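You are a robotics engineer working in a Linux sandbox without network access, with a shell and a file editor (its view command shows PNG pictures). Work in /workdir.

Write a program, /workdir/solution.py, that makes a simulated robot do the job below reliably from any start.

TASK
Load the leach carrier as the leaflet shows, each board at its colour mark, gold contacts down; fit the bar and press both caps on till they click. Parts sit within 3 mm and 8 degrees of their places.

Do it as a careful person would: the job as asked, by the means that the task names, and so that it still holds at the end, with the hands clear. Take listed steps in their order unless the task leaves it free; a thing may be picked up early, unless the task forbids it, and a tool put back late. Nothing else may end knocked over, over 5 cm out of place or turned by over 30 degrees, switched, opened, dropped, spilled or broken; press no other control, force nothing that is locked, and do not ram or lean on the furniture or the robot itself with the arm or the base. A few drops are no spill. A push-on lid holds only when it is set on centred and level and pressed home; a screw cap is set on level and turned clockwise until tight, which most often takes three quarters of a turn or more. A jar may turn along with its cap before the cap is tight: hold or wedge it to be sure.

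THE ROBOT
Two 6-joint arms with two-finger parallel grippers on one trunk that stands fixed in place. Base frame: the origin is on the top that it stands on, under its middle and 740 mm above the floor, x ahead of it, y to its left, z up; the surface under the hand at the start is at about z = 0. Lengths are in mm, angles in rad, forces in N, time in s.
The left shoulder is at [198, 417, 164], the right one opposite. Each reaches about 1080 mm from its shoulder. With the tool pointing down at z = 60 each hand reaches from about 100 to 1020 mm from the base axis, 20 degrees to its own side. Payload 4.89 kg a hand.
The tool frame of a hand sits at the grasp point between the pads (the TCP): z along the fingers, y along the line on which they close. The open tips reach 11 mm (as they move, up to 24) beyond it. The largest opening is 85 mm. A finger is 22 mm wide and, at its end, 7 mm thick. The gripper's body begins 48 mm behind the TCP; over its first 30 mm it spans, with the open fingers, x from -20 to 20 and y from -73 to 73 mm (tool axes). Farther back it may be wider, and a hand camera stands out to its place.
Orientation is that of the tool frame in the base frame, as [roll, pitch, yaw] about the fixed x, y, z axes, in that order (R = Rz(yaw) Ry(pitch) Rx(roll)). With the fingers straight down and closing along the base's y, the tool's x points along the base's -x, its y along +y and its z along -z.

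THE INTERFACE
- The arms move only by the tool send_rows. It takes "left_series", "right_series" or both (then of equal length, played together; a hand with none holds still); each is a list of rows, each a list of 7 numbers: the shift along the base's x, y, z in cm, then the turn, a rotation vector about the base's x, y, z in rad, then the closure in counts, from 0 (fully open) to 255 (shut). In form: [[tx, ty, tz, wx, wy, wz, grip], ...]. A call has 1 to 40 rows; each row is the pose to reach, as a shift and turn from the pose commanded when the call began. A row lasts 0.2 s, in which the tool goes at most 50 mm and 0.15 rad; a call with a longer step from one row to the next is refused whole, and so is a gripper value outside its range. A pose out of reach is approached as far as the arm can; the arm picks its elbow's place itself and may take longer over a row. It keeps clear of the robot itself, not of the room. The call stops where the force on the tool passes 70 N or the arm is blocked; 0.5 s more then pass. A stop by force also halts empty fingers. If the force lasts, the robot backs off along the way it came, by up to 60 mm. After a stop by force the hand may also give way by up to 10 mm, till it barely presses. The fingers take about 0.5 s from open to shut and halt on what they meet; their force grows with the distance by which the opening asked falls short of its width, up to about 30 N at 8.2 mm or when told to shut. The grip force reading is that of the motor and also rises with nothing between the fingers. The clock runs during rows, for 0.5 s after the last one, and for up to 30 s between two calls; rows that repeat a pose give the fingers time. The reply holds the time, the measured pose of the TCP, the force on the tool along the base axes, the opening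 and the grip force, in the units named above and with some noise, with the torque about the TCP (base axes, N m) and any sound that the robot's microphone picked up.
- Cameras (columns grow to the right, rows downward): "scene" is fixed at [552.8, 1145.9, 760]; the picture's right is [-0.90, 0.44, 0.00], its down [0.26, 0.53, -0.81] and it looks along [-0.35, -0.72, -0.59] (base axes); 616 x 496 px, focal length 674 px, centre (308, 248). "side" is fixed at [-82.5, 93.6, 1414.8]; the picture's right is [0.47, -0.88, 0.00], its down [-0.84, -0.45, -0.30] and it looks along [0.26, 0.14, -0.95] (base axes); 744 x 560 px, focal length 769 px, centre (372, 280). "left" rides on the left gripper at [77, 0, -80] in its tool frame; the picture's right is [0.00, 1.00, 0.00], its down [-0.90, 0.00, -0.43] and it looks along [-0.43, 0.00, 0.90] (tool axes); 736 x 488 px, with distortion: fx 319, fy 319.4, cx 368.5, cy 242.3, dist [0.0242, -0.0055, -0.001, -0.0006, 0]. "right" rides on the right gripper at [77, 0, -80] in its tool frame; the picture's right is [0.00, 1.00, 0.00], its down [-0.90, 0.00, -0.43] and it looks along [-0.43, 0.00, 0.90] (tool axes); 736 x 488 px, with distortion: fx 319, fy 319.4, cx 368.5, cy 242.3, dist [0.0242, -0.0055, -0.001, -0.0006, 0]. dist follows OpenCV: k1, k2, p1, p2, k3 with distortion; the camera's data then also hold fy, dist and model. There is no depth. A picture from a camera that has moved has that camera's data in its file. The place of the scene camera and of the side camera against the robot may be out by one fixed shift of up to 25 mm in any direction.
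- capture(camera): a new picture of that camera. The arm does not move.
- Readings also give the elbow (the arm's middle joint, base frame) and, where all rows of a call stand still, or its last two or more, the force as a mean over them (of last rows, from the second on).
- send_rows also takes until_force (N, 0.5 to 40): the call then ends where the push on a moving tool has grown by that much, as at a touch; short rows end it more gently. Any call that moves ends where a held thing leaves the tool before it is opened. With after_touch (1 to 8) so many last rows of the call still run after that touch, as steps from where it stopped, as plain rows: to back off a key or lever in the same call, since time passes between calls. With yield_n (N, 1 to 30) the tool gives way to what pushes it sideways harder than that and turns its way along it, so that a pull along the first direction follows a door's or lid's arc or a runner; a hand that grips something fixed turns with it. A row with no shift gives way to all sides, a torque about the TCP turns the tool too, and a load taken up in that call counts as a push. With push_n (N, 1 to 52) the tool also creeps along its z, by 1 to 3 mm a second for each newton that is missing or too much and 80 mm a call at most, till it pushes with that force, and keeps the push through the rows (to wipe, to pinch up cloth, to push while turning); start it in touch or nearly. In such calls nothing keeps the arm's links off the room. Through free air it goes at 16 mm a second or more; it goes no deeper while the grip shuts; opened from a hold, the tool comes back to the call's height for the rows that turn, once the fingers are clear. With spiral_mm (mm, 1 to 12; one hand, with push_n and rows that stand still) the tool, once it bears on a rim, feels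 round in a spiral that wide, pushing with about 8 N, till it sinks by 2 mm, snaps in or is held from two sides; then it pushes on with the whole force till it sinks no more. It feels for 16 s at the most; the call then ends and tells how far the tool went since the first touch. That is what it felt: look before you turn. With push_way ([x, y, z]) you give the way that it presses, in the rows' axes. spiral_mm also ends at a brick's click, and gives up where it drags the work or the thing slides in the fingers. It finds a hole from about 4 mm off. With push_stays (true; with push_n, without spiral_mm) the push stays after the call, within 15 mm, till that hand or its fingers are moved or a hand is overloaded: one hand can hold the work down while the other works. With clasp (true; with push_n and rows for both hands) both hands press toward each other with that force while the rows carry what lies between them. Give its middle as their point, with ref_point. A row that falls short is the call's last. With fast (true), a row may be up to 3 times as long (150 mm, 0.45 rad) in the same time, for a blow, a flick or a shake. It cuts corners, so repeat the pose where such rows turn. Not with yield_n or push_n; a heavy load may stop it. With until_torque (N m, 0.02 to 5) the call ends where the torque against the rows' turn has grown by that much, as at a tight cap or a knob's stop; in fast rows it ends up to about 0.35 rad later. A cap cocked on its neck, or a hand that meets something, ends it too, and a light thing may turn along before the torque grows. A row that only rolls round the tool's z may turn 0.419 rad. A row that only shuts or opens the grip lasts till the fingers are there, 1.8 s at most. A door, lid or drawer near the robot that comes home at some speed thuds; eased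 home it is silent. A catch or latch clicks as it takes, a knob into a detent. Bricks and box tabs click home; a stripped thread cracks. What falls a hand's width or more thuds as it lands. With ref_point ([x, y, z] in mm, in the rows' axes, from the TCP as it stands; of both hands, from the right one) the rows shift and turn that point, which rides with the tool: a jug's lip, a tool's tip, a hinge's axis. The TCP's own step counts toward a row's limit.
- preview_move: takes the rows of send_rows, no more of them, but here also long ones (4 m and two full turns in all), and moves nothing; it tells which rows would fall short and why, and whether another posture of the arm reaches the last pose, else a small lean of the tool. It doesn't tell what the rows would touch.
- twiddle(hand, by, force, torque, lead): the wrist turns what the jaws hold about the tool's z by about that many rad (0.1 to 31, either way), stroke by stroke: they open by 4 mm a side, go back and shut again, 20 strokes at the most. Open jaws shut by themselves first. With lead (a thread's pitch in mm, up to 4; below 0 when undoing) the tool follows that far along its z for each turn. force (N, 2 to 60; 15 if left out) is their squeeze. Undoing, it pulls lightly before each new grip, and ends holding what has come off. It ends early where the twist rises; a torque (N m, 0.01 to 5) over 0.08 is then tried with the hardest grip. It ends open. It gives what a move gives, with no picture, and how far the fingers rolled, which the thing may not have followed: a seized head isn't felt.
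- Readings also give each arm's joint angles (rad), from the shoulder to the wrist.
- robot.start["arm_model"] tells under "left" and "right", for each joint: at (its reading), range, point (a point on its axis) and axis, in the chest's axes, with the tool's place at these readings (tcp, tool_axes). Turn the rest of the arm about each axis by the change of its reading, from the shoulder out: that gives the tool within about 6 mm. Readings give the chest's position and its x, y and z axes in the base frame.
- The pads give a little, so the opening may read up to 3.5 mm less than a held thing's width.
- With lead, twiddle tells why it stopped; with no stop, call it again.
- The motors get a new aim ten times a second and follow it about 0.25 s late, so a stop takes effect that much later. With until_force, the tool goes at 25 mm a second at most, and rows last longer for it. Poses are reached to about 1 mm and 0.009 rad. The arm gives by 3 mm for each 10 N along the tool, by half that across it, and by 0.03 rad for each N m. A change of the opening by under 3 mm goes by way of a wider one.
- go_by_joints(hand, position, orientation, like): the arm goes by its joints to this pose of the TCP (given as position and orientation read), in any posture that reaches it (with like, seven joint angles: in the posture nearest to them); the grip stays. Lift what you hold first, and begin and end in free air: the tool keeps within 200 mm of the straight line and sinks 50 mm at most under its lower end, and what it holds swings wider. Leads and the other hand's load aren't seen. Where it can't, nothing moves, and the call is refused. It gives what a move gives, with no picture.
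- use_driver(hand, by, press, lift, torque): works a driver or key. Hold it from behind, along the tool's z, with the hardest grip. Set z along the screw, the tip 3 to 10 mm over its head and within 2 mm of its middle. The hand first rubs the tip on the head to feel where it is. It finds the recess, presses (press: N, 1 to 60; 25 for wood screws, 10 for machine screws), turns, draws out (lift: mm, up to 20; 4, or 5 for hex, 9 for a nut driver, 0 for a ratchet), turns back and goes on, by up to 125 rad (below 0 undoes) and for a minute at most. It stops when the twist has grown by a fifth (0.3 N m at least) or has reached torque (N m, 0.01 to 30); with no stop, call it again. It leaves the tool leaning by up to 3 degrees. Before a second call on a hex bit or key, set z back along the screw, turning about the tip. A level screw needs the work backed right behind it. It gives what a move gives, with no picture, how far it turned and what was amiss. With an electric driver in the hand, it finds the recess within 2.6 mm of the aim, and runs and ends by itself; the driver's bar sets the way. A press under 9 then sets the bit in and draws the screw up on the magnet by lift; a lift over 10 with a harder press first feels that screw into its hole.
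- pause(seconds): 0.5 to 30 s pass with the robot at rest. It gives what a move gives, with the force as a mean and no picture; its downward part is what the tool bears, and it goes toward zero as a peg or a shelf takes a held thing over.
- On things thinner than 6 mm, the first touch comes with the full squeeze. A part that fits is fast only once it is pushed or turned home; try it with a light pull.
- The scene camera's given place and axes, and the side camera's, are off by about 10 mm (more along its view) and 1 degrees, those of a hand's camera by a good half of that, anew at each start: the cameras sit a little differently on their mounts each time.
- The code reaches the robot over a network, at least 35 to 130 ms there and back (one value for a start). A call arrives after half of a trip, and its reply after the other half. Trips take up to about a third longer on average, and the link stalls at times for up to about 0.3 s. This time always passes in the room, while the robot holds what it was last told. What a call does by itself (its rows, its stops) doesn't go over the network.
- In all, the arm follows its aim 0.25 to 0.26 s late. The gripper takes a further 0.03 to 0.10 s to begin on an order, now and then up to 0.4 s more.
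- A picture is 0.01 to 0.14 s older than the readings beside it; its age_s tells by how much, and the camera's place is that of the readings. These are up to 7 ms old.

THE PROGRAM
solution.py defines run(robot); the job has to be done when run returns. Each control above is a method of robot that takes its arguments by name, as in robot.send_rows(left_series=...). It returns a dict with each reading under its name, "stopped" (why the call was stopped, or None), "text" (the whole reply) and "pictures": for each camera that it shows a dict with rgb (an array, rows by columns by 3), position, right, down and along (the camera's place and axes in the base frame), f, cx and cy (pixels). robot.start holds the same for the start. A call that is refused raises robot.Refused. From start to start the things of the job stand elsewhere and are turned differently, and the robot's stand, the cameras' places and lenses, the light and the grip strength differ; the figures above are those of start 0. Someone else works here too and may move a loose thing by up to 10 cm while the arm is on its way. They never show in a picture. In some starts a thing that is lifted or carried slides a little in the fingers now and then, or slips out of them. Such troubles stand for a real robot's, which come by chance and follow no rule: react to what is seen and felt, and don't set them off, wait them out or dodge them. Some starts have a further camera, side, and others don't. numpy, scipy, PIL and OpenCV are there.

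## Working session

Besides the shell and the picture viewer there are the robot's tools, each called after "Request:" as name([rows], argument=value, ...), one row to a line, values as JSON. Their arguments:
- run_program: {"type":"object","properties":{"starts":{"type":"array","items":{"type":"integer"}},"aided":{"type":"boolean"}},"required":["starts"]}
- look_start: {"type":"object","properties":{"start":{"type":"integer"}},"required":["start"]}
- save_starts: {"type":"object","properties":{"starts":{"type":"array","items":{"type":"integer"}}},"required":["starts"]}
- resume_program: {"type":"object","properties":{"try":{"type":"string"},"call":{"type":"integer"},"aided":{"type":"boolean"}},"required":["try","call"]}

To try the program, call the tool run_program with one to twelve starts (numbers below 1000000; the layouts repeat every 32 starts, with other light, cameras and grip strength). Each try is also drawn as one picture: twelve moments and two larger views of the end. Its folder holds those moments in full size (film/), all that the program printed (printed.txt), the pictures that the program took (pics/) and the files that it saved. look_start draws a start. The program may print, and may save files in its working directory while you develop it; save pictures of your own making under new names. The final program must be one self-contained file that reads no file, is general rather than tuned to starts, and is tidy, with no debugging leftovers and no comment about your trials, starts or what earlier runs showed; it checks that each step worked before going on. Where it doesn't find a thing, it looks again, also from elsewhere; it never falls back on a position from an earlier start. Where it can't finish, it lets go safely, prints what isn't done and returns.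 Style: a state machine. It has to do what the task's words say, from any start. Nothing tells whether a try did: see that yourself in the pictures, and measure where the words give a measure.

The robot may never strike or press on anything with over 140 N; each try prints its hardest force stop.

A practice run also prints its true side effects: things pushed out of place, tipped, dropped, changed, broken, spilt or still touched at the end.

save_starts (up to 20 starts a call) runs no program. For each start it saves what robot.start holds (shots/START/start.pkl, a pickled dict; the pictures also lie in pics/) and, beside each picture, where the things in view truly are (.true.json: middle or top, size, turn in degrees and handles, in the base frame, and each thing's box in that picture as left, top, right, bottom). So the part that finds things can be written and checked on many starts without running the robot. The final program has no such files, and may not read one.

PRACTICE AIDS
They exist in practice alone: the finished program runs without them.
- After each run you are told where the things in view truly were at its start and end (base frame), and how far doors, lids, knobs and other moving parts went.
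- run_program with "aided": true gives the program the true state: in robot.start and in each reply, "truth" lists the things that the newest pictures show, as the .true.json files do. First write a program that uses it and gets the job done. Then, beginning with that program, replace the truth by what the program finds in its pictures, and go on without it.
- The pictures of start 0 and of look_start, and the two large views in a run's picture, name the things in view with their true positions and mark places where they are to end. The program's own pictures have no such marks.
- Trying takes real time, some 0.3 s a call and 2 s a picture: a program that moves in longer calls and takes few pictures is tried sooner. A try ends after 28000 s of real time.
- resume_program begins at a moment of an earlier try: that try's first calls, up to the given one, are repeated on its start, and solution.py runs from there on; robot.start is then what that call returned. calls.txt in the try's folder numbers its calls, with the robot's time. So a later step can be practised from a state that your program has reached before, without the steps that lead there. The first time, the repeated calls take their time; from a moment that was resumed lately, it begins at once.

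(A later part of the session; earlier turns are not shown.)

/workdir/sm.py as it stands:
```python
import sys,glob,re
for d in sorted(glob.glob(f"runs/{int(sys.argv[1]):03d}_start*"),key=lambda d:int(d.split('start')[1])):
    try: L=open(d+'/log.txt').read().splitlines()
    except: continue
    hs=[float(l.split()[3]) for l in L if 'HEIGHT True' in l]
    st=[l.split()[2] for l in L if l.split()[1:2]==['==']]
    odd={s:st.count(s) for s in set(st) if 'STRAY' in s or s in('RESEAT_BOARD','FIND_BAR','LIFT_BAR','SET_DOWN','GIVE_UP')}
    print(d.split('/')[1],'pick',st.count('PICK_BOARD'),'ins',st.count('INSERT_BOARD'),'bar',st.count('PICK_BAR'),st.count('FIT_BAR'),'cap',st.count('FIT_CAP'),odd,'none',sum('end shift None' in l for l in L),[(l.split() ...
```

```bash
cd /workdir; ls runs | tail -20; python3 sm.py 52
```

```text
049_start205
049_start206
049_start207
049_start208
049_start209
049_start210
049_start211
050_start1
050_start201
050_start207
050_start208
051_start2
051_start208
051_start7
052_start126
052_start139
052_start165
052_start21
052_start7
052_start9
052_start7 pick 7 ins 6 bar 0 0 cap 0 {'LIFT_STRAY': 6, 'PASS_STRAY': 4, 'FIND_STRAY': 13, 'DRAG_STRAY': 3, 'INSPECT_STRAY': 4, 'GIVE_UP': 1} none 0 [('172.3', "PICK_BOARD Dropped('a part slipped out of the fingers')"), ('284.0', "PICK_BOARD Dropped('a part slipped out of the fingers')"), ('378.5', "LIFT_STRAY Trouble('the fingers met something beside a falle"), ('426.1', "LIFT_STRAY Trouble('the fingers met something beside a falle"), ('597.5', "PICK_BOARD Dropped('a part slipped out of the fingers')"), ('778.5', "PICK_BOARD Dropped('a part slipped out of the fingers')")]
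052_start9 pick 11 ins 9 bar 0 0 cap 0 {'LIFT_STRAY': 5, 'DRAG_STRAY': 3, 'LAY_STRAY': 1, 'PINCH_STRAY': 3, 'PASS_STRAY': 5, 'RIGHT_STRAY': 3, 'RESEAT_BOARD': 1, 'INSPECT_STRAY': 6, 'GIVE_UP': 1, 'FIND_STRAY': 19} none 0 [('187.0', "PICK_BOARD Dropped('a part slipped out of the fingers')"), ('374.3', "PICK_BOARD Dropped('a part slipped out of the fingers')"), ('528.0', "PICK_BOARD Dropped('a part slipped out of the fingers')"), ('628.1', "PICK_BOARD Dropped('a part slipped out of the fingers')"), ('715.2', "PASS_STRAY Trouble('the fingers missed a part')"), ('722.7', "INSPECT_STRAY Dropped('a part slipped out of the fingers')")]
052_start21 pick 15 ins 14 bar 1 1 cap 2 {'LIFT_STRAY': 1, 'DRAG_STRAY': 1, 'PINCH_STRAY': 4, 'PASS_STRAY': 1, 'RESEAT_BOARD': 2, 'INSPECT_STRAY': 1, 'FIND_STRAY': 6} none 1 [('32.2', "CALIBRATE Trouble('the left camera could not be calibrated')"), ('141.9', "PICK_BOARD Dropped('a part slipped out of the fingers')"), ('373.8', "PICK_BOARD Dropped('a part slipped out of the fingers')"), ('416.5', "PINCH_STRAY Trouble('the fingers met something on their way "), ('495.8', "PICK_BOARD Dropped('a part slipped out of the fingers')"), ('576.7', "PICK_BOARD Dropped('a part slipped out of the fingers')")]
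052_start126 pick 7 ins 6 bar 0 0 cap 0 {'LIFT_STRAY': 15, 'PASS_STRAY': 3, 'FIND_STRAY': 43, 'DRAG_STRAY': 22, 'GIVE_UP': 1, 'RESEAT_BOARD': 2, 'INSPECT_STRAY': 3, 'PINCH_STRAY': 1} none 1 [('233.9', "PICK_BOARD Dropped('a part slipped out of the fingers')"), ('532.0', "LIFT_STRAY Trouble('no hand reaches a part')"), ('558.2', "LIFT_STRAY Trouble('no hand reaches a part')"), ('627.8', "LIFT_STRAY Trouble('no hand reaches a part')"), ('653.7', "LIFT_STRAY Trouble('no hand reaches a part')"), ('873.5', "LIFT_STRAY Trouble('the fingers met something beside a falle")]
052_start139 pick 5 ins 4 bar 0 0 cap 0 {'LIFT_STRAY': 1, 'PASS_STRAY': 1, 'FIND_STRAY': 28, 'DRAG_STRAY': 21, 'PINCH_STRAY': 4, 'INSPECT_STRAY': 1, 'RIGHT_STRAY': 1} none 0 [('175.6', "PICK_BOARD Dropped('a part slipped out of the fingers')"), ('242.9', "PICK_BOARD Dropped('a part slipped out of the fingers')"), ('421.8', "PICK_BOARD Dropped('a part slipped out of the fingers')"), ('783.8', "PINCH_STRAY Trouble('the fingers met something on their way "), ('938.4', "PINCH_STRAY Trouble('the fingers met something on their way "), ('1813.7', "PINCH_STRAY Trouble('the fingers met something on their way ")]
052_start165 pick 5 ins 4 bar 0 0 cap 0 {'LIFT_STRAY': 2, 'PASS_STRAY': 2, 'FIND_STRAY': 29, 'DRAG_STRAY': 24, 'INSPECT_STRAY': 2, 'RIGHT_STRAY': 1} none 0 [('189.9', "PICK_BOARD Dropped('a part slipped out of the fingers')"), ('311.8', "PICK_BOARD Dropped('a part slipped out of the fingers')"), ('433.3', "INSERT_BOARD Dropped('a part slipped out of the fingers')"), ('480.8', "PICK_BOARD Dropped('a part slipped out of the fingers')")]
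```

```bash
cd /workdir; grep -n "towed?" runs/052_start*/log.txt | head -60; diff -r src_old47 src | head -250
```

```text
runs/052_start126/log.txt:266:  300.7 towed? 2654 [16.5 42. ]
runs/052_start126/log.txt:288:  340.5 towed? 2896 [ 9.5 37.7]
runs/052_start126/log.txt:310:  381.2 towed? 2550 [14.1 12. ]
runs/052_start126/log.txt:313:  385.1 towed? 2210 [12.6 19.7]
runs/052_start126/log.txt:335:  424.0 towed? 2119 [11.6 28.9]
runs/052_start126/log.txt:338:  427.7 towed? 1811 [ 9.  28.8]
runs/052_start126/log.txt:360:  461.7 towed? 2397 [ 8.9 47.9]
runs/052_start126/log.txt:363:  465.2 towed? 2636 [13.5 49.4]
runs/052_start126/log.txt:366:  468.7 towed? 2850 [ 7.1 48.4]
runs/052_start126/log.txt:389:  508.0 towed? 2597 [13.6 39. ]
runs/052_start126/log.txt:454:  604.0 towed? 2605 [11.9 32.7]
runs/052_start126/log.txt:519:  699.8 towed? 2482 [13.3 19.6]
runs/052_start126/log.txt:522:  703.5 towed? 2350 [10.  16.6]
runs/052_start126/log.txt:525:  707.3 towed? 2036 [ 9.4 22.6]
runs/052_start126/log.txt:550:  751.2 towed? 2046 [ 9.2 24.1]
runs/052_start126/log.txt:553:  755.1 towed? 1716 [ 8.1 31.5]
runs/052_start126/log.txt:576:  789.7 towed? 2114 [ 9.7 28.9]
runs/052_start126/log.txt:579:  793.4 towed? 1479 [14.9 29.8]
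runs/052_start126/log.txt:603:  829.3 towed? 2366 [11.1 29.6]
runs/052_start126/log.txt:606:  832.8 towed? 2505 [ 9.7 33.6]
runs/052_start126/log.txt:609:  836.3 towed? 2590 [ 9.5 37.3]
runs/052_start126/log.txt:676:  937.8 towed? 3187 [ 7.7 13.9]
runs/052_start126/log.txt:679:  941.3 towed? 2933 [11.6 19.1]
runs/052_start126/log.txt:682:  944.8 towed? 2477 [ 9.  19.3]
runs/052_start126/log.txt:707:  987.0 towed? 1959 [ 7.9 22.5]
runs/052_start126/log.txt:710:  990.7 towed? 1584 [ 9.9 25.7]
runs/052_start126/log.txt:733: 1026.0 towed? 3258 [13.9 28. ]
runs/052_start126/log.txt:736: 1029.5 towed? 3379 [ 9.2 18.4]
runs/052_start126/log.txt:739: 1033.0 towed? 3382 [24.1 33.2]
runs/052_start126/log.txt:893: 1220.3 towed? 2576 [ 9.6 26.2]
runs/052_start126/log.txt:896: 1224.2 towed? 2145 [ 7.3 24.7]
runs/052_start126/log.txt:922: 1264.5 towed? 2769 [ 5.8 10.4]
runs/052_start126/log.txt:925: 1268.0 towed? 2280 [ 5.9 14.4]
runs/052_start126/log.txt:928: 1271.5 towed? 1796 [ 7.8 19. ]
runs/052_start126/log.txt:955: 1315.2 towed? 4272 [ 6.9 14. ]
runs/052_start126/log.txt:958: 1318.7 towed? 4080 [ 7.7 13.7]
runs/052_start126/log.txt:961: 1321.8 towed? 3785 [11.1 11.7]
runs/052_start126/log.txt:987: 1361.8 towed? 2046 [ 7.9 10.7]
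runs/052_start126/log.txt:990: 1365.3 towed? 2332 [ 9.  10.6]
runs/052_start126/log.txt:993: 1368.8 towed? 2683 [7.4 9.5]
runs/052_start126/log.txt:1020: 1414.8 towed? 3857 [ 9.1 13. ]
runs/052_start126/log.txt:1023: 1418.5 towed? 3549 [ 9.4 13.2]
runs/052_start126/log.txt:1095: 1527.7 towed? 2726 [10.1 13.3]
runs/052_start126/log.txt:1167: 1639.1 towed? 2400 [ 8.9 22.8]
runs/052_start126/log.txt:1324: 1827.8 towed? 2479 [ 9.2 13.7]
runs/052_start126/log.txt:1327: 1831.2 towed? 2473 [11.3 16.2]
runs/052_start126/log.txt:1330: 1834.5 towed? 2455 [ 9.3 13.2]
runs/052_start139/log.txt:283:  283.4 towed? 1685 [19.1 22.8]
runs/052_start139/log.txt:286:  286.6 towed? 1037 [28.2 24.9]
runs/052_start139/log.txt:468:  524.6 towed? 2586 [10.1 16.9]
runs/052_start139/log.txt:471:  528.8 towed? 2616 [13.4 19. ]
runs/052_start139/log.txt:474:  533.1 towed? 2623 [10.7 18.3]
runs/052_start139/log.txt:477:  537.3 towed? 2606 [24.9 27.4]
runs/052_start139/log.txt:480:  541.6 towed? 1759 [24.5 32.1]
runs/052_start139/log.txt:511:  594.9 towed? 2750 [ 8.1 12.8]
runs/052_start139/log.txt:514:  598.7 towed? 2694 [ 9.6 10.7]
runs/052_start139/log.txt:517:  602.5 towed? 2556 [ 8.4 14.9]
runs/052_start139/log.txt:520:  606.4 towed? 2428 [10.3 17.9]
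runs/052_start139/log.txt:523:  610.2 towed? 1978 [13.9 24.4]
runs/052_start139/log.txt:526:  614.1 towed? 1328 [12.1 21. ]
diff -r src_old47/p1_geometry.py src/p1_geometry.py
169a170
>     doubts: int = 0             # times that its board has not looked seated
diff -r src_old47/p3_parts.py src/p3_parts.py
63a64,95
> def looks_seated(view, berth):
>     """Whether a board's top edge runs level along its berth, not up to a stop at one end. This shows only
>     from a slant at which the tinted edge stands out against the floor behind it."""
>     _, across, height = apply(inverse(berth.frame), view.eye)
>     ys = np.sign(across) * np.arange(4.0, -4.1, -0.2)
>     places = lattice(np.linspace(-0.45, 0.45, 36) * berth.length, ys, [0.0]).reshape(36, -1, 3)
>     if not (0.28 < abs(across) / height < 0.72 and view.shows(apply(berth.frame, places)).all()):
>         return False
> 
>     def contrast(rise):
>         heights = abs(rise) / 2 + rise * places[..., :1] / berth.length
>         profile = chroma(view.sample(apply(berth.frame, places + heights * (0, 0, 1)))).mean(0)
>         return np.max(profile[:-6] - profile[6:])
> 
>     level, tilted = (max(map(contrast, rises)) for rises in ((-2.0, 0.0, 2.0), (-10.0, -7.0, 7.0, 10.0)))
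>     trace_log("seated", berth.x, berth.y, round(abs(across) / height, 2), round(level, 1), round(level / max(tilted, 1), 2))  #DBG
>     return level > max(4.0, 1.15 * tilted)
> 
> 
> def came_along(tray, before, after):
>     """Whether a tray has moved with the hand between two views, rather than stayed in its place."""
>     places = lattice(np.arange(-8, 8.1, 0.2) / 8 * (tray.half_length + 8), np.arange(-83.0, 84.0, 2.0), [TRAY_TOP])
>     points = apply(tray.frame, places)
>     towed = points + (after.eye - before.eye) * (1, 1, 0)
>     seen = before.shows(points) & after.shows(points) & after.shows(towed)
>     if seen.sum() < 200:
>         return False
>     misfits = [np.abs(after.sample(later[seen]) - before.sample(points[seen])).mean() for later in (points, towed)]
>     trace_log("towed?", seen.sum(), np.round(misfits, 1))  #DBG
>     return misfits[1] < 0.7 * misfits[0]
> 
> 
146c178
<     """A standing board's colour and whether black chips break it up on the side in view; or None."""
---
>     """A standing board's colour and how evenly that covers the side in view, which chips break up; or None."""
160c192
<     return colour, evenness < 0.68
---
>     return colour, evenness
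165,171c197,204
<     eye = apply(inverse(rack.frame), view.eye)
<     berths = []
<     for slot in rack.berths:
<         face = read_face(view, slot.frame, slot.length)
<         if face is None:
<             return None
<         colour, chips_in_view = face
---
>     eye, berths = apply(inverse(rack.frame), view.eye), []
>     faces = [read_face(view, slot.frame, slot.length) for slot in rack.berths]
>     if None in faces:
>         return None
>     usual = np.median([evenness for colour, evenness in faces if colour != "yellow"] or 1.0)
>     for slot, (colour, evenness) in zip(rack.berths, faces):
>         # Glare can blur the difference; such a board is taken to face like the others.
>         chips_in_view = (usual if 0.48 < evenness < 0.82 else evenness) < 0.68
diff -r src_old47/p4_hand.py src/p4_hand.py
229c229
<         self._send([self.tool] * 3 + self._line(shift, 3.0), push_n=force)
---
>         self._send([self.tool] * 3 + self._line(shift, 1.5), push_n=force)
diff -r src_old47/p5_grasps.py src/p5_grasps.py
16a17
> DRAG_STAGE = 18.0
diff -r src_old47/p6_job.py src/p6_job.py
15a16
>     INSPECT_CARRIER = auto()
332c333
<             return State.SEEK_BAR
---
>             return State.INSPECT_CARRIER
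447a449,473
>     def feel_again(self, berth):
>         """Brings a hand above a berth of the carrier in which the stray board seems to stand."""
>         self.transfer = self.plan(berth, [berth], board_grasps(berth.length))
>         self.hand.travel(raised(berth.frame @ self.transfer.grasp, HOVER), 0.0)
>         return State.CHECK_BOARD
> 
>     def inspect_carrier(self):
>         """Looks over the loaded boards, and has any that does not look seated felt again."""
>         carrier = self.carrier
>         doubtful = [berth for berth in carrier.berths if berth.doubts < 2]
>         for x in (-70.0, 0.0, 70.0, 100.0, 35.0, -35.0, -100.0):
>             poses = [viewpoint(apply(carrier.frame, (x, 0.0, BOARD_TOP)), heading(carrier.frame) + turn, 210, 0.48)
>                      for turn in (0, np.pi, 0.4, -0.4, np.pi + 0.4, np.pi - 0.4)]
>             view = next(self.views(poses), None) if any(abs(berth.x - x) < 36 for berth in doubtful) else None
>             if view is not None:
>                 if not self.sight_carrier(view):
>                     return State.INSPECT_CARRIER
>                 doubtful = [berth for berth in doubtful if not looks_seated(view, berth)]
>         trace_log("DOUBTFUL", [(b.x, b.y) for b in doubtful])  #DBG
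>         if not doubtful:
>             return State.SEEK_BAR
>         doubtful[0].doubts += 1
>         self.stray = self.vacate(doubtful[0])
>         return self.feel_again(doubtful[0])
> 
477,479c503
<             self.transfer = self.plan(berth, [berth], board_grasps(berth.length))
<             self.hand.travel(raised(berth.frame @ self.transfer.grasp, HOVER), 0.0)
<             return State.CHECK_BOARD
---
>             return self.feel_again(berth)
533c557,558
<                  for offset in (0.0, 30.0, -30.0) for yaw in (0.0, np.pi) if abs(along + offset) < prop.length / 2 - 11]
---
>                  for offset in (0.0, 30.0, -30.0, 48.0, -48.0) for yaw in (0.0, np.pi)
>                  if abs(along + offset) < prop.length / 2 - 7]
535c560
<                             cost=lambda tool: distance(tool[:3, 3], stray.centre) / 10)
---
>                             cost=lambda tool: distance(tool[:3, 3], stray.centre) / 10 + 6 * self.repeats(tool))
536a562
>         self.tried.append(tool)
578,579c604,609
<         hand.wipe(DRAG_SLIP * shift, 4.0)
<         stray.frame = shifted(stray.frame, shift)
---
>         stages, view = int(np.linalg.norm(shift) / DRAG_STAGE) + 1, hand.look()
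>         for _ in range(stages):
>             hand.wipe(DRAG_SLIP * shift / stages, 4.0)
>             stray.frame, before, view = shifted(stray.frame, shift / stages), view, hand.look()
>             if came_along(nearest, before, view):
>                 break
```

```bash
cd /workdir; sed -n 470,720p src/p6_job.py
```

```text
        doubtful[0].doubts += 1
        self.stray = self.vacate(doubtful[0])
        return self.feel_again(doubtful[0])

    # States: a board that has fallen

    def find_stray(self):
        stray = self.stray
        if self.visits[State.FIND_STRAY] == 1:
            self.sight_bar()
        for tray in self.trays:
            if tray.is_carrier or tray.covers(stray.centre, 60.0):
                self.relocate(tray)
        places = [stray.centre, self.transfer.source.frame[:3, 3], self.transfer.target.frame[:3, 3]]
        frame = self.search(stray.frame, places, partial(locate_board, stray.colour, self.trays, stray.misses % 2 == 0))
        if frame is None:
            stray.misses += 1
            print(f"A {stray.colour} board is nowhere to be seen.")
            return State.FIND_STRAY if stray.misses < 4 else State.GIVE_UP
        stray.frame, stray.misses = turned_like(frame, stray.frame), 0
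        return self.next_for_stray()

    def next_for_stray(self):
        """The state that suits the way in which the stray board stands or lies."""
        stray, trays = self.stray, self.trays
        prop = prop_of(stray, trays)
        leans_in_rack = prop is not None and not prop.tray.is_carrier
        stray.toppled |= stray.frame[2, 2] < 0.85 and not leans_in_rack and stray.colour != "yellow"
        berth = None if stray.toppled else berth_under(stray, trays)
        if berth and not berth.tray.is_carrier:
            self.fill(berth, stray)
            return State.CHOOSE_BOARD
        if berth and self.visits[State.RESEAT_BOARD] < 3 and self.visits[State.CHECK_BOARD] < 5:
            return self.feel_again(berth)
        stray.attempts += 1
        if prop and stray.attempts <= 3:
            return State.RIGHT_STRAY
        if stray_grasps(stray, self.obstacles)[1] and stray.attempts <= 4:
            return State.PINCH_STRAY
        lying = lying_frame(stray, trays)
        if lying is not None and self.edge_grasps(lying) and stray.attempts <= 2:
            return State.LIFT_STRAY
        return State.DRAG_STRAY

    def edge_grasps(self, lying):
        """The edge grasps on the stray board, if it lay at this frame, that are easy for some hand."""
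        limit = min(EASY + 0.5 * len(self.dragged), STRAINED)
        return [tool for tool in edge_grasps(lying, self.stray.length, self.obstacles)
                if min(hand.effort(tool) for hand in self.hands) < limit]

    def pinch_stray(self):
        """Takes a board that still stands, more or less."""
        stray = self.stray
        gap, grasps = stray_grasps(stray, self.obstacles)
        grasps = [(cost + 6 * self.repeats(stray.frame @ grasp), grasp) for cost, grasp in grasps]
        self.transfer = self.plan(stray, self.gaps(stray.colour), grasps)
        hand, grasp = self.hand, self.transfer.grasp
        self.tried.append(stray.frame @ grasp)
        hand.travel(stray.frame @ pose(z=HOVER) @ grasp, LOOKING_GAP)
        board = standing_board(hand.look(), stray)
        self.take(stray.frame if board is None else board, grasp, gap, FACE_PINCH)
        hand.rise()
        return State.LAY_STRAY if stray.toppled else State.INSERT_BOARD

    def lay_stray(self):
        """Lays a board that may be upside down flat on the bare bench, to be lifted with a face in view."""
        hand, stray, bare = self.use(self.holder), self.stray, self.ground.bareness()
        patch = lattice(np.linspace(-0.5, 0.5, 9) * (stray.length + 30), np.linspace(-50, 50, 9), [-BOARD_HEIGHT / 3])

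        def cost(tool):
            points = apply(tool @ self.held, patch) * (1, 1, 0) + (0, 0, 1.0)
            return 40 * np.mean(self.ground.pick(bare, points) == 0) + 10 * obstructed(points, self.obstacles)

        tool = self.easiest([frame @ inverse(self.held) for frame in tipping_frames(stray.centre)], [hand], cost)
        hand.travel(raised(tool, HOVER))
        hand.feel_down(tool[2, 3] - 5.0, 2.0)
        hand.set_gap(24.0)
        stray.frame, stray.attempts = hand.tool @ self.held, 0
        hand.rise()
        return State.FIND_STRAY

    def right_stray(self):
        """Borrows the board on which the stray leans, pushes the stray upright with it and puts it back."""
        stray, prop = self.stray, prop_of(self.stray, self.trays)
        along, across, _ = apply(inverse(prop.frame), stray.centre)
        along = np.clip(along, 12 - prop.length / 2, prop.length / 2 - 12)
        tools = [prop.frame @ pose(along + offset, yaw=yaw) @ tool_pose(0.0, 0.0, tip_reach(0.0) - PROP_DEPTH)
                 for offset in (0.0, 30.0, -30.0, 48.0, -48.0) for yaw in (0.0, np.pi)
                 if abs(along + offset) < prop.length / 2 - 7]
        tool = self.easiest([tool for tool in tools if not prop.tray.is_carrier or clears_posts(tool, prop.tray)],
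                            cost=lambda tool: distance(tool[:3, 3], stray.centre) / 10 + 6 * self.repeats(tool))
        hand, grasp = self.hand, inverse(prop.frame) @ tool
        self.tried.append(tool)
        hand.travel(raised(tool, HOVER), LOOKING_GAP)
        board = standing_board(hand.look(), prop)
        self.take(prop.frame if board is None else board, grasp, 14.0, FACE_PINCH)
        self.stray = self.vacate(prop)
        gripped = hand.tool
        clear = raised(gripped, TRAY_TOP + 2.0 - SLOT_FLOOR)
        hand.move(clear)
        hand.feel(np.sign(across) * (prop.tray.pitch - 2.0) * prop.frame[:3, 1] + (0, 0, 14.0), 3.0)
        hand.move(raised(clear, 14.0))
        hand.settle(clear, apply(self.held, (0, 0, -BOARD_HEIGHT)), (0.4, 0.9, 0.9))
        hand.feel_down(gripped[2, 3] + 1.0, 2.0)
        hand.set_gap(RELEASE_GAP)
        height = hand.touch(gripped, BOARD_TOP)
        if height is not None and abs(height) < (0.9 if prop.tray.is_carrier else 4.0):
            self.fill(prop, self.stray)
        hand.rise()
        return State.CHOOSE_BOARD

    def clear_share(self, points):
        """The share of these points that lies on a tray, on the stray board or on the bare bench."""
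        own = np.abs(apply(inverse(self.stray.frame), points)[:, 0]) < self.stray.length / 2 + 5
        own &= np.linalg.norm(np.cross(points - self.stray.centre, self.stray.frame[:3, 0]), axis=1) < 22
        bare = self.ground.pick(self.ground.bareness(), points) > 0
        return np.mean(own | bare | (ground_level(points, self.trays) > 0))

    def drag_stray(self):
        """Draws a fallen board to where it lies flat and free, with the fingertips pressed on it."""
        stray, obstacles = self.stray, self.obstacles
        lying, shifts = lying_frame(stray, obstacles), slides(stray, obstacles, self.clear_share)
        if lying is not None and len(self.dragged) % 4 < 3:
            shifts = drags(lying, stray.length, obstacles, self.edge_grasps, self.clear_share) + shifts
        # A tray may slide along with the board, so only a change of place on the nearest tray counts.
        nearest = min(self.trays, key=lambda tray: distance(tray.centre, stray.centre))
        place = apply(inverse(nearest.frame), stray.centre)
        shift = shifts[sum(distance(place, other) < 6.0 for other in self.dragged) % len(shifts)]
        self.dragged.append(place)
        stray.attempts = 0
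        tool, hand = self.approach_stray(pressing_tools(stray, shift, obstacles), 0.0), self.hand
        trace_log("DRAG", np.round(shift))  #DBG
        if not hand.feel_down(tool[2, 3] - 12.0, 3.0, 3.0):
            raise Trouble("the fingertips missed a fallen board")
        stages, view = int(np.linalg.norm(shift) / DRAG_STAGE) + 1, hand.look()
        for _ in range(stages):
            hand.wipe(DRAG_SLIP * shift / stages, 4.0)
            stray.frame, before, view = shifted(stray.frame, shift / stages), view, hand.look()
            if came_along(nearest, before, view):
                break
        hand.rise()
        return State.FIND_STRAY

    def lift_stray(self):
        """Takes a board that lies flat by its long edges."""
        stray = self.stray
        lying = lying_frame(stray, self.trays)
        tool, hand = self.approach_stray(self.edge_grasps(lying), EDGE_GAP), self.hand
        if not hand.feel_down(tool[2, 3] + 10.0, 3.0, 4.0):
            hand.settle(raised(tool, 8.0), FINGERTIPS, (1.5, 1.0, 2.0))
            hand.feel_down(tool[2, 3] - 3.0, 2.0, 1.0)
        if hand.tool[2, 3] > tool[2, 3] + 1.5:
            raise Trouble("the fingers met something beside a fallen board")
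        hand.grasp(BOARD_HEIGHT - 1.4, BOARD_HEIGHT + 2.0, BOARD_HEIGHT - 2.7)
        face = inverse(hand.tool) @ raised(lying, 1.0)
        face[1, 3] = 0.0
        self.held = face @ inverse(BOARD_FACE)
        hand.rise()
        return State.INSPECT_STRAY

    def inspect_stray(self):
        """Sees how a board lies between the fingers, and which of its edges has the contacts."""
        hand, stray, attempt = self.use(self.holder), self.stray, self.visits[State.INSPECT_STRAY]
        view = hand.look()
        face = outline_board(view, view.tool @ self.held @ BOARD_FACE, stray.length)
        evidence = 1.0 if stray.colour == "yellow" else contacts_evidence(view, face, stray.length)
        if abs(evidence) < 0.18:
            hand.travel(tool_pose(*OPEN_GROUND[hand.name], 160.0, 0.3 * (attempt % 5 - 2), 0.25 * (attempt % 3)))
            return State.INSPECT_STRAY
        self.held = inverse(view.tool) @ face @ pose(roll=np.pi * (evidence < 0)) @ inverse(BOARD_FACE)
        stray.toppled = False
        return State.PASS_STRAY

    def hand_over(self, options, thickness, top=0.0):
        """Passes the held part to the other hand in the easiest way. Each option gives a cost for the
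        taking hand, the part's frame and a grasp; the index of the one that was used is given back."""
        giver, grip, retreat = self.use(self.holder), inverse(self.held), pose(z=-HOVER)
        taker, above = self.partner, pose(z=HOVER)
        costs = [cost + giver.effort(frame @ grip) + giver.effort(frame @ grip @ retreat) for cost, frame, _ in options]
        for index in np.argsort(costs)[:12]:
            _, frame, grasp = options[index]
            if giver.try_travel(frame @ grip) and taker.can_pass([frame @ above @ grasp, frame @ grasp], unwind=True):
                break
        else:
            raise Trouble("the hands cannot meet")
        trace_log("HANDOVER", giver.name, np.round(frame[:3, 3]), np.round(grasp[:3, 3]), round(costs[index], 1))  #DBG
        frame, self.hand = giver.tool @ self.held, taker
        taker.travel(frame @ above @ grasp, LOOKING_GAP)
        taker.look()  #DBG
        try:
            self.take(frame, grasp, thickness[1] + 18.0, thickness, top)
        except Trouble:
            taker.move(frame @ above @ grasp)
            raise
        taker.picked_at = tool_pose(*giver.picked_at[:3, 3], heading(giver.picked_at))
        giver.set_gap(giver.gap + 15.0)
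        giver.move(giver.tool @ retreat, slack=2 * HOVER)
        return index

    def pass_stray(self):
        """Passes a board that is held by its edges to the other hand, which takes it by its faces."""
        giver, colour = self.use(self.holder), self.stray.colour
        side = apply(inverse(self.held), FINGERTIPS)[0]
        grasps = [(cost, grasp) for cost, grasp in board_grasps(self.stray.length)
                  if cost < 1 and (side - grasp[0, 3]) * np.sign(side) > HANDS_APART]
        ranked = [entry for frame in handover_frames(giver, self.held)
                  for entry in rank_transfers(self.partner, Stray(colour, frame), self.gaps(colour), grasps)[:2]]
        index = self.hand_over([(cost, transfer.source.frame, transfer.grasp) for cost, transfer in ranked], FACE_PINCH)
        self.transfer = ranked[index][1]
        return State.INSERT_BOARD

    # States: the bar

    def bar_seats(self, grasp):
        return [self.carrier.frame @ pose(z=POST_SHOULDER, yaw=yaw) @ grasp for yaw in (0.0, np.pi)]

    def seek_bar(self):
        if self.sight_bar():
            return State.PICK_BAR
        self.relocate(self.carrier)
        return State.FIND_BAR

    def find_bar(self):
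        """Looks from nearby for a bar that has fallen or been moved."""
        last = self.carrier.frame if self.bar is None else self.bar
        frame = self.search(last, [last[:3, 3], self.carrier.centre], partial(locate_bar, self.trays))
        if frame is None:
            return State.SEEK_BAR
        self.bar = frame
        from_seat = inverse(raised(self.carrier.frame, POST_SHOULDER)) @ frame
        if np.all(np.abs(from_seat[:3, 3]) < (8.0, 6.0, 4.0)) and abs(from_seat[0, 0]) > 0.999:
            return State.CHECK_BAR
        return State.PICK_BAR if frame[2, 2] > 0.7 else State.LIFT_BAR

    def draw_bar_back(self):
        """Lifts the bar to where it can turn without sweeping the leaflet."""
        hand = self.hand
        hand.rise(SAFE_HEIGHT + 20)
        if hand.tool[0, 3] > TURNING_X:
            hand.try_travel(shifted(hand.tool, (TURNING_X - hand.tool[0, 3], 0.0, 0.0)))

    def pick_bar(self):
        hands = [hand for hand in self.hands if min(map(hand.strain, self.bar_seats(BAR_GRASP))) < STRAINED]
        bar = self.easiest([self.bar @ BAR_GRASP, self.bar @ HALF_TURN @ BAR_GRASP], hands) @ inverse(BAR_GRASP)
        self.hand.travel(raised(bar @ pose(-40.0) @ BAR_GRASP, 70.0), FULL_GAP)
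        on_bench = bar[2, 3] < 4.0
        exact = measure_bar(self.hand.look(), pose(*bar[:2, 3], 0.0, heading(bar))) if on_bench else None
        if exact is None and on_bench and self.visits[State.FIND_BAR] < 2:
            raise Trouble("the bar is not where it was")
        self.bar = bar if exact is None else exact
        self.take(self.bar, BAR_GRASP, BAR_GAP, HANDLE_PINCH, HANDLE_TOP)
```

```bash
cd /workdir; cat src/p5_grasps.py; cat e6.py m1.py
```

```text
# ---------------------------------------------------------------------------------------------
# Choosing grasps

GRIP_DEPTH = 16.0
PICK_GAP = 6.5
RELEASE_GAP = 5.7
LOOKING_GAP = 30.0
EDGE_GAP = 40.0
EDGE_LEAN = 0.5
BAR_GAP = 28.0
CAP_GAP = 34.0
CAP_LEANS = (0.0, 0.3, -0.3, 0.55)
PROP_DEPTH = 3.5
DRAG_SLIP = 1.2
DRAG_STAGE = 18.0
HOVER = 60.0
HANDS_APART = 31.0
FACE_PINCH = (0.8, 4.5)
PLATE_PINCH = (BAR_THICKNESS - 3.0, BAR_THICKNESS + 2.0)
HANDLE_PINCH = (HANDLE_WIDTH - 3.5, HANDLE_WIDTH + 2.0)
CAP_PINCH = (2 * CAP_RADIUS - 4.0, 2 * CAP_RADIUS + 2.0)
HANDOVER_SPOTS = ((330.0, 20.0, 135.0), (290.0, 120.0, 135.0), (370.0, -60.0, 135.0))
BAR_GRASP = tool_pose(0.0, 0.0, HANDLE_TOP - 18.0 + tip_reach(HANDLE_WIDTH))
PLATE_GRASPS = [tool_pose(x, 0.0, tip_reach(BAR_THICKNESS) - 16.0, yaw) for x in (-26.0, 26.0) for yaw in (0.0, np.pi)]
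TURNING_X = 370.0
ON_PIN = 7.5
PIN_OVALS = ((1.2, 1.2), (2.2, 2.2), (3.3, 1.0), (3.3, 3.3), (4.5, 1.5), (6.0, 1.5), (7.5, 1.5))
FINGER_PRINTS = lattice([-11, 0, 11], [-36, -25, 25, 36], [20])
GRIPPER_HULL = np.r_[lattice([-14, 14], [-34, -24, 24, 34], [15]), lattice([-20, 20], [-62, -45, 45, 62], [-20]),
                     GRIPPER_BODY, GRIPPER_CAMERA]


@dataclass
class Transfer:
    """One board's way to a berth. grasp is the tool's pose in the board's frame."""
    hand: Hand
    source: Berth | Stray
    target: Berth
    grasp: np.ndarray


def board_grasps(length, depth=GRIP_DEPTH):
    """Tool poses that pinch a board's faces from its top edge, in its frame, each with a cost."""
    offsets = (0.0, 20.0) if length < 100 else (0.0, 33.0, 48.0, -12.0)
    return [(abs(offset) / 50 + 6 * abs(tilt),
             pose(yaw=yaw) @ tool_pose(-offset, 0.0, -depth, 0.0, tilt) @ pose(z=-tip_reach(0.0)))
            for yaw, offset, tilt in itertools.product((0.0, np.pi), offsets, (0.0, 0.2, -0.2, 0.35, -0.35))]


def stray_grasps(stray, trays):
    """An opening, and the grasps by the faces for which a stray board has room at that opening."""
    for depth, gap in ((GRIP_DEPTH, 14.0), (GRIP_DEPTH, PICK_GAP), (10.0, 14.0), (9.0, 8.0), (6.0, 8.0)):
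        grasps = [(cost, grasp) for cost, grasp in board_grasps(stray.length, depth)
                  if stray.frame[2, 2] > 0.7 and fingers_fit(stray.frame @ grasp, gap, trays)]
        if grasps:
            return gap, grasps
    # Only a slot keeps a board upright, and there is room round every slot.
    return PICK_GAP, board_grasps(stray.length) if stray.frame[2, 2] > 0.96 else []


def clears_posts(tool, carrier):
    fingers = apply(inverse(carrier.frame) @ tool, [(0, 0, 10), (0, 0, -10)])
    return np.all((np.abs(fingers[:, 0]) < 90) | (np.abs(fingers[:, 1]) > 27))


def rank_transfers(hand, source, targets, grasps):
    """The hand's ways to bring this board to one of these berths, the easiest first, with their costs."""
    ranked = []
    for cost, grasp in grasps:
        effort = hand.effort(source.frame @ grasp)
        for target in targets:
            efforts = effort, hand.effort(target.frame @ grasp)
            if max(efforts) < TOO_STRAINED and clears_posts(target.frame @ grasp, target.tray):
                ranked.append((cost + sum(efforts), Transfer(hand, source, target, grasp)))
    return sorted(ranked, key=itemgetter(0))


def berth_under(stray, trays):
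    """The free berth of its own colour in which a stray board stands, or None."""
    for berth in (b for tray in trays for b in tray.berths if not b.filled and b.colour == stray.colour):
        local = inverse(berth.frame) @ stray.frame
        room = (7.0, 4.2 if berth.tray.is_carrier else 7.0, 6.5)
        if np.all(np.abs(local[:3, 3]) < room) and local[2, 2] > 0.96 and abs(local[1, 0]) < 0.06:
            return berth
    return None


def prop_of(stray, trays):
    """The berth of the board against whose face a stray board leans, or None."""
    props = []
    for berth in (b for tray in trays for b in tray.berths if b.filled):
        local = inverse(berth.frame) @ stray.frame
        along, across, height = np.abs(local[0, 3]), np.abs(local[1, 3]), local[2, 3]
        if along < 45 and across < 8 and -12.5 < height < 1 and local[2, 2] < 0.87 and abs(local[1, 0]) < 0.15:
            props.append((along, berth))
    return min(props, key=itemgetter(0))[1] if props else None


def lying_frame(stray, trays):
    """The level frame under the middle of a stray board that lies flat, x along the board; or None."""
    x, y, z = stray.centre
    level = BOARD_TOP if z > BOARD_TOP - 4 else float(ground_level(stray.centre, trays))
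    if abs(stray.frame[2, 2]) > 0.33 or abs(stray.frame[2, 0]) > 0.1 or z > level + 7:
        return None
    return pose(x, y, level, np.arctan2(stray.frame[1, 0], stray.frame[0, 0]))


def edge_grasps(lying, length, trays):
    """Tool poses that have room to pinch a lying board's long edges, the camera over its longer part.
    The tool leans, as only the corners of the fingertips catch so thin an edge."""
    offsets = (length / 2 - 16,) if length < 100 else (10.0, 30.0, length / 2 - 16)
    leaning = tool_pose(0.0, 0.0, 11 * np.sin(EDGE_LEAN), 0.0, EDGE_LEAN) @ pose(z=-tip_reach(EDGE_GAP))
    tools = [lying @ pose(yaw=yaw) @ pose(offset) @ leaning for offset in offsets for yaw in (0.0, np.pi)]
    return [tool for tool in tools if fingers_fit(tool, EDGE_GAP, trays)]


def drags(lying, length, trays, grasps, clear):
    """Shifts that draw a lying board to where its edges can be pinched, the best first. grasps gives the
    tool poses for that, and clear tells which share of some points is known to be free of other things."""
    outline = lattice(np.linspace(4 - length / 2, length / 2 - 4, 40), np.linspace(-9, 9, 7), [1.0])
    level, best = ground_level(lying[:3, 3], trays), []
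    for way in circle(4):
        options, tools = [], []
        for reach in np.arange(8.0, 130.0, 4.0):
            moved = lying @ pose(*reach * way)
            if ground_level(apply(moved, 5 * way), trays) != level or obstructed(apply(moved, outline), trays):
                break
            barely, tools = not tools, grasps(moved)
            for tool in tools:
                room = clear(np.r_[apply(moved, outline[::7]), apply(tool, FINGER_PRINTS)])
                options.append((reach + 250 * (1 - room) + 30 * barely, moved[:3, 3] - lying[:3, 3]))
        best += sorted(options, key=itemgetter(0))[:1]
    return [shift for _, shift in sorted(best, key=itemgetter(0))]


def slides(stray, trays, clear):
    """Shifts that may free a board that is propped up or hemmed in, the best first: off a tray along its
    slots, where no other board bars the way; on the bench, down its slope or along its length."""
    along, normal = stray.frame[:3, 0] * (1, 1, 0), stray.frame[:3, 1] * np.sign(stray.frame[2, 1])
    downhill = 30.0 * unit(normal * (1, 1, 0))
    tray = next((tray for tray in trays if tray.covers(stray.centre)), None)
    if tray is None:
        return [downhill, 40.0 * along, -40.0 * along]

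    def cost(shift):
        landing = apply(stray.frame, board_patch(stray.length)) * (1, 1, 0) + shift
        return np.linalg.norm(shift) + 250 * (1 - clear(landing))

    y = apply(inverse(tray.frame), stray.centre)[1]
    outward = [(side * (TRAY_HALF_WIDTH + 15.0) - y) * tray.frame[:3, 1] for side in (-1, 1)]
    return [*sorted(outward, key=cost), downhill]


def board_patch(length):
    """Points that cover a board, in its frame."""
    return lattice(np.linspace(-length / 2, length / 2, 12), [0.0], np.linspace(-BOARD_HEIGHT, 0.0, 4))


def pressing_tools(stray, shift, trays):
    """Tool poses with room to put the shut fingertips on a fallen board's upper face and make this shift."""
    yaw = np.arctan2(stray.frame[1, 0], stray.frame[0, 0])
    xs, zs = stray.length * np.array([0.0, 0.2, -0.2]), [-15.0, -10.0, -20.0, -5.0, -25.0]
    tools = [tool_pose(*spot + FINGERTIPS, yaw + quarter * np.pi / 2)
             for spot in apply(stray.frame, lattice(xs, [0.0], zs)) for quarter in range(4)]
    for share in (0.0, 0.25, 0.5, 0.75, 1.0):
        fitting = [tool for tool in tools if fingers_fit(raised(shifted(tool, share * shift), 3.0), 0.0, trays)]
        tools = fitting or tools
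    return tools


def tipping_frames(point):
    """Frames round this point at which a board's lower edge is on the bench and it leans enough to fall flat."""
    return [pose(*point[:2] + reach * way[:2], 0.0, k * np.pi / 4, roll=roll) @ pose(z=BOARD_HEIGHT)
            for reach, way, k, roll in itertools.product((90, 130, 170), circle(12), range(8), (0.45, -0.45))]


def plate_edge(bar):
    """Where a bar that lies on its side has its plate's upper edge: a frame like a board's, in the bar's frame."""
    side = np.sign(bar[2, 1])
    return pose(0.0, side * BAR_HALF_WIDTH, BAR_THICKNESS / 2, roll=-side * np.pi / 2)


def handover_frames(giver, held):
    """Frames for a part that is held from its side, tipped so that its top faces the other hand."""
    for spot, yaw, turn, roll in itertools.product(HANDOVER_SPOTS, (0.0, np.pi), (0.0, 0.5, -0.5), (1, -1)):
        frame = pose(*spot, yaw + turn, roll=roll * np.pi / 4)
        pointing = (frame @ inverse(held))[:3, 2]
        if pointing[2] < 0 and pointing[1] * giver.handedness < 0:
            yield frame


def cap_grasps(foot, lean, yaw=0.0):
    """Tool poses that lean this much and hold an upright cap with its foot at this point."""
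    tips = foot + (0, 0, 3.0 + 11.0 * abs(np.sin(lean)))
    return [tool_pose(*tips, yaw + k * np.pi / 6, lean) @ pose(z=-tip_reach(2 * CAP_RADIUS)) for k in range(12)]
# emulated drops (dev only): MODES cycles through kinds of drop for the first pick of each board
_rise=Hand.rise; _ck=checkpoint; _E=dict(k=0,state=None)
def tr(name=None):
    for q in _D['truth'] or []:
        if (q['tilt']>7 or (q['centre'][2] not in (23,24,29) and 'bar' not in q['name'])): trace_log('   T',q['name'][:6],q['centre'],q['yaw'],q['tilt'],q['foot_top_z'])
def checkpoint(job,state):
    _E['job'],_E['state']=job,state
    if state.name.endswith('STRAY') and state is not State.FIND_STRAY: tr()
    _ck(job,state)
def rise(self,height=SAFE_HEIGHT):
    job=_E.get('job')
    if self.holding and not _E.get('busy') and _E['state'] is State.PICK_BOARD and job.visits[State.INSERT_BOARD]==0 and job.visits[State.FIND_STRAY]==0:
        _E['busy']=True
        rng=_E.setdefault('rng',np.random.default_rng(int(abs(job.carrier.centre[0]))+SEED))
        mode=MODES[_E['k']%len(MODES)]; _E['k']+=1
        src=job.transfer.source; T=self.tool; trace_log('EMULATE',mode,src.colour)
        if mode=='lean':
            nb=[b for b in src.tray.berths if b.filled and abs(abs(b.x-src.x)-22)<1 and abs(b.y-src.y)<40]
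            s=np.sign(nb[rng.integers(len(nb))].x-src.x) if nb else rng.choice([-1,1])
            F=src.tray.frame@pose(src.x,0,16.5)
            self.move(raised(T,14)); self.move(raised(F@pose(pitch=0.45*s)@inverse(F)@raised(T,8.5),4.0))
        elif mode=='drop': self.move(raised(T,rng.uniform(25,70))@pose(0,rng.uniform(-4,4),0,0,0,rng.uniform(-.1,.1)))
        elif mode=='bench':
            _rise(self); self.try_travel(tool_pose(*(job.carrier.centre[:2]+(rng.uniform(120,190),rng.uniform(-160,160))),115,rng.uniform(-1,1)))
        elif mode=='carrier':
            _rise(self); self.travel(raised(job.transfer.target.frame@job.transfer.grasp,rng.uniform(40,65))@pose(0,rng.uniform(-10,10),0,rng.uniform(-.1,.1)))
        elif mode=='way':
            _rise(self); st=self.route(raised(job.transfer.target.frame@job.transfer.grasp,68)); P=self._path(st[:-1] or st,42,.13,True)
            n=int(rng.uniform(.15,.9)*len(P))+1
            self._send(P[:n][:38]); 
        _E['busy']=False
        if mode:
            self.set_gap(14); self.set_gap(0); raise Dropped(self.tool)
    _rise(self,height)
Hand.rise=rise
def resume(robot,job,state):
    return job,state
MODES=[None]*2+['way','drop','carrier','way','lean','carrier','drop','way','carrier','bench','way','drop']+[None]*9; SEED=3
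_D['cap']=2200
```

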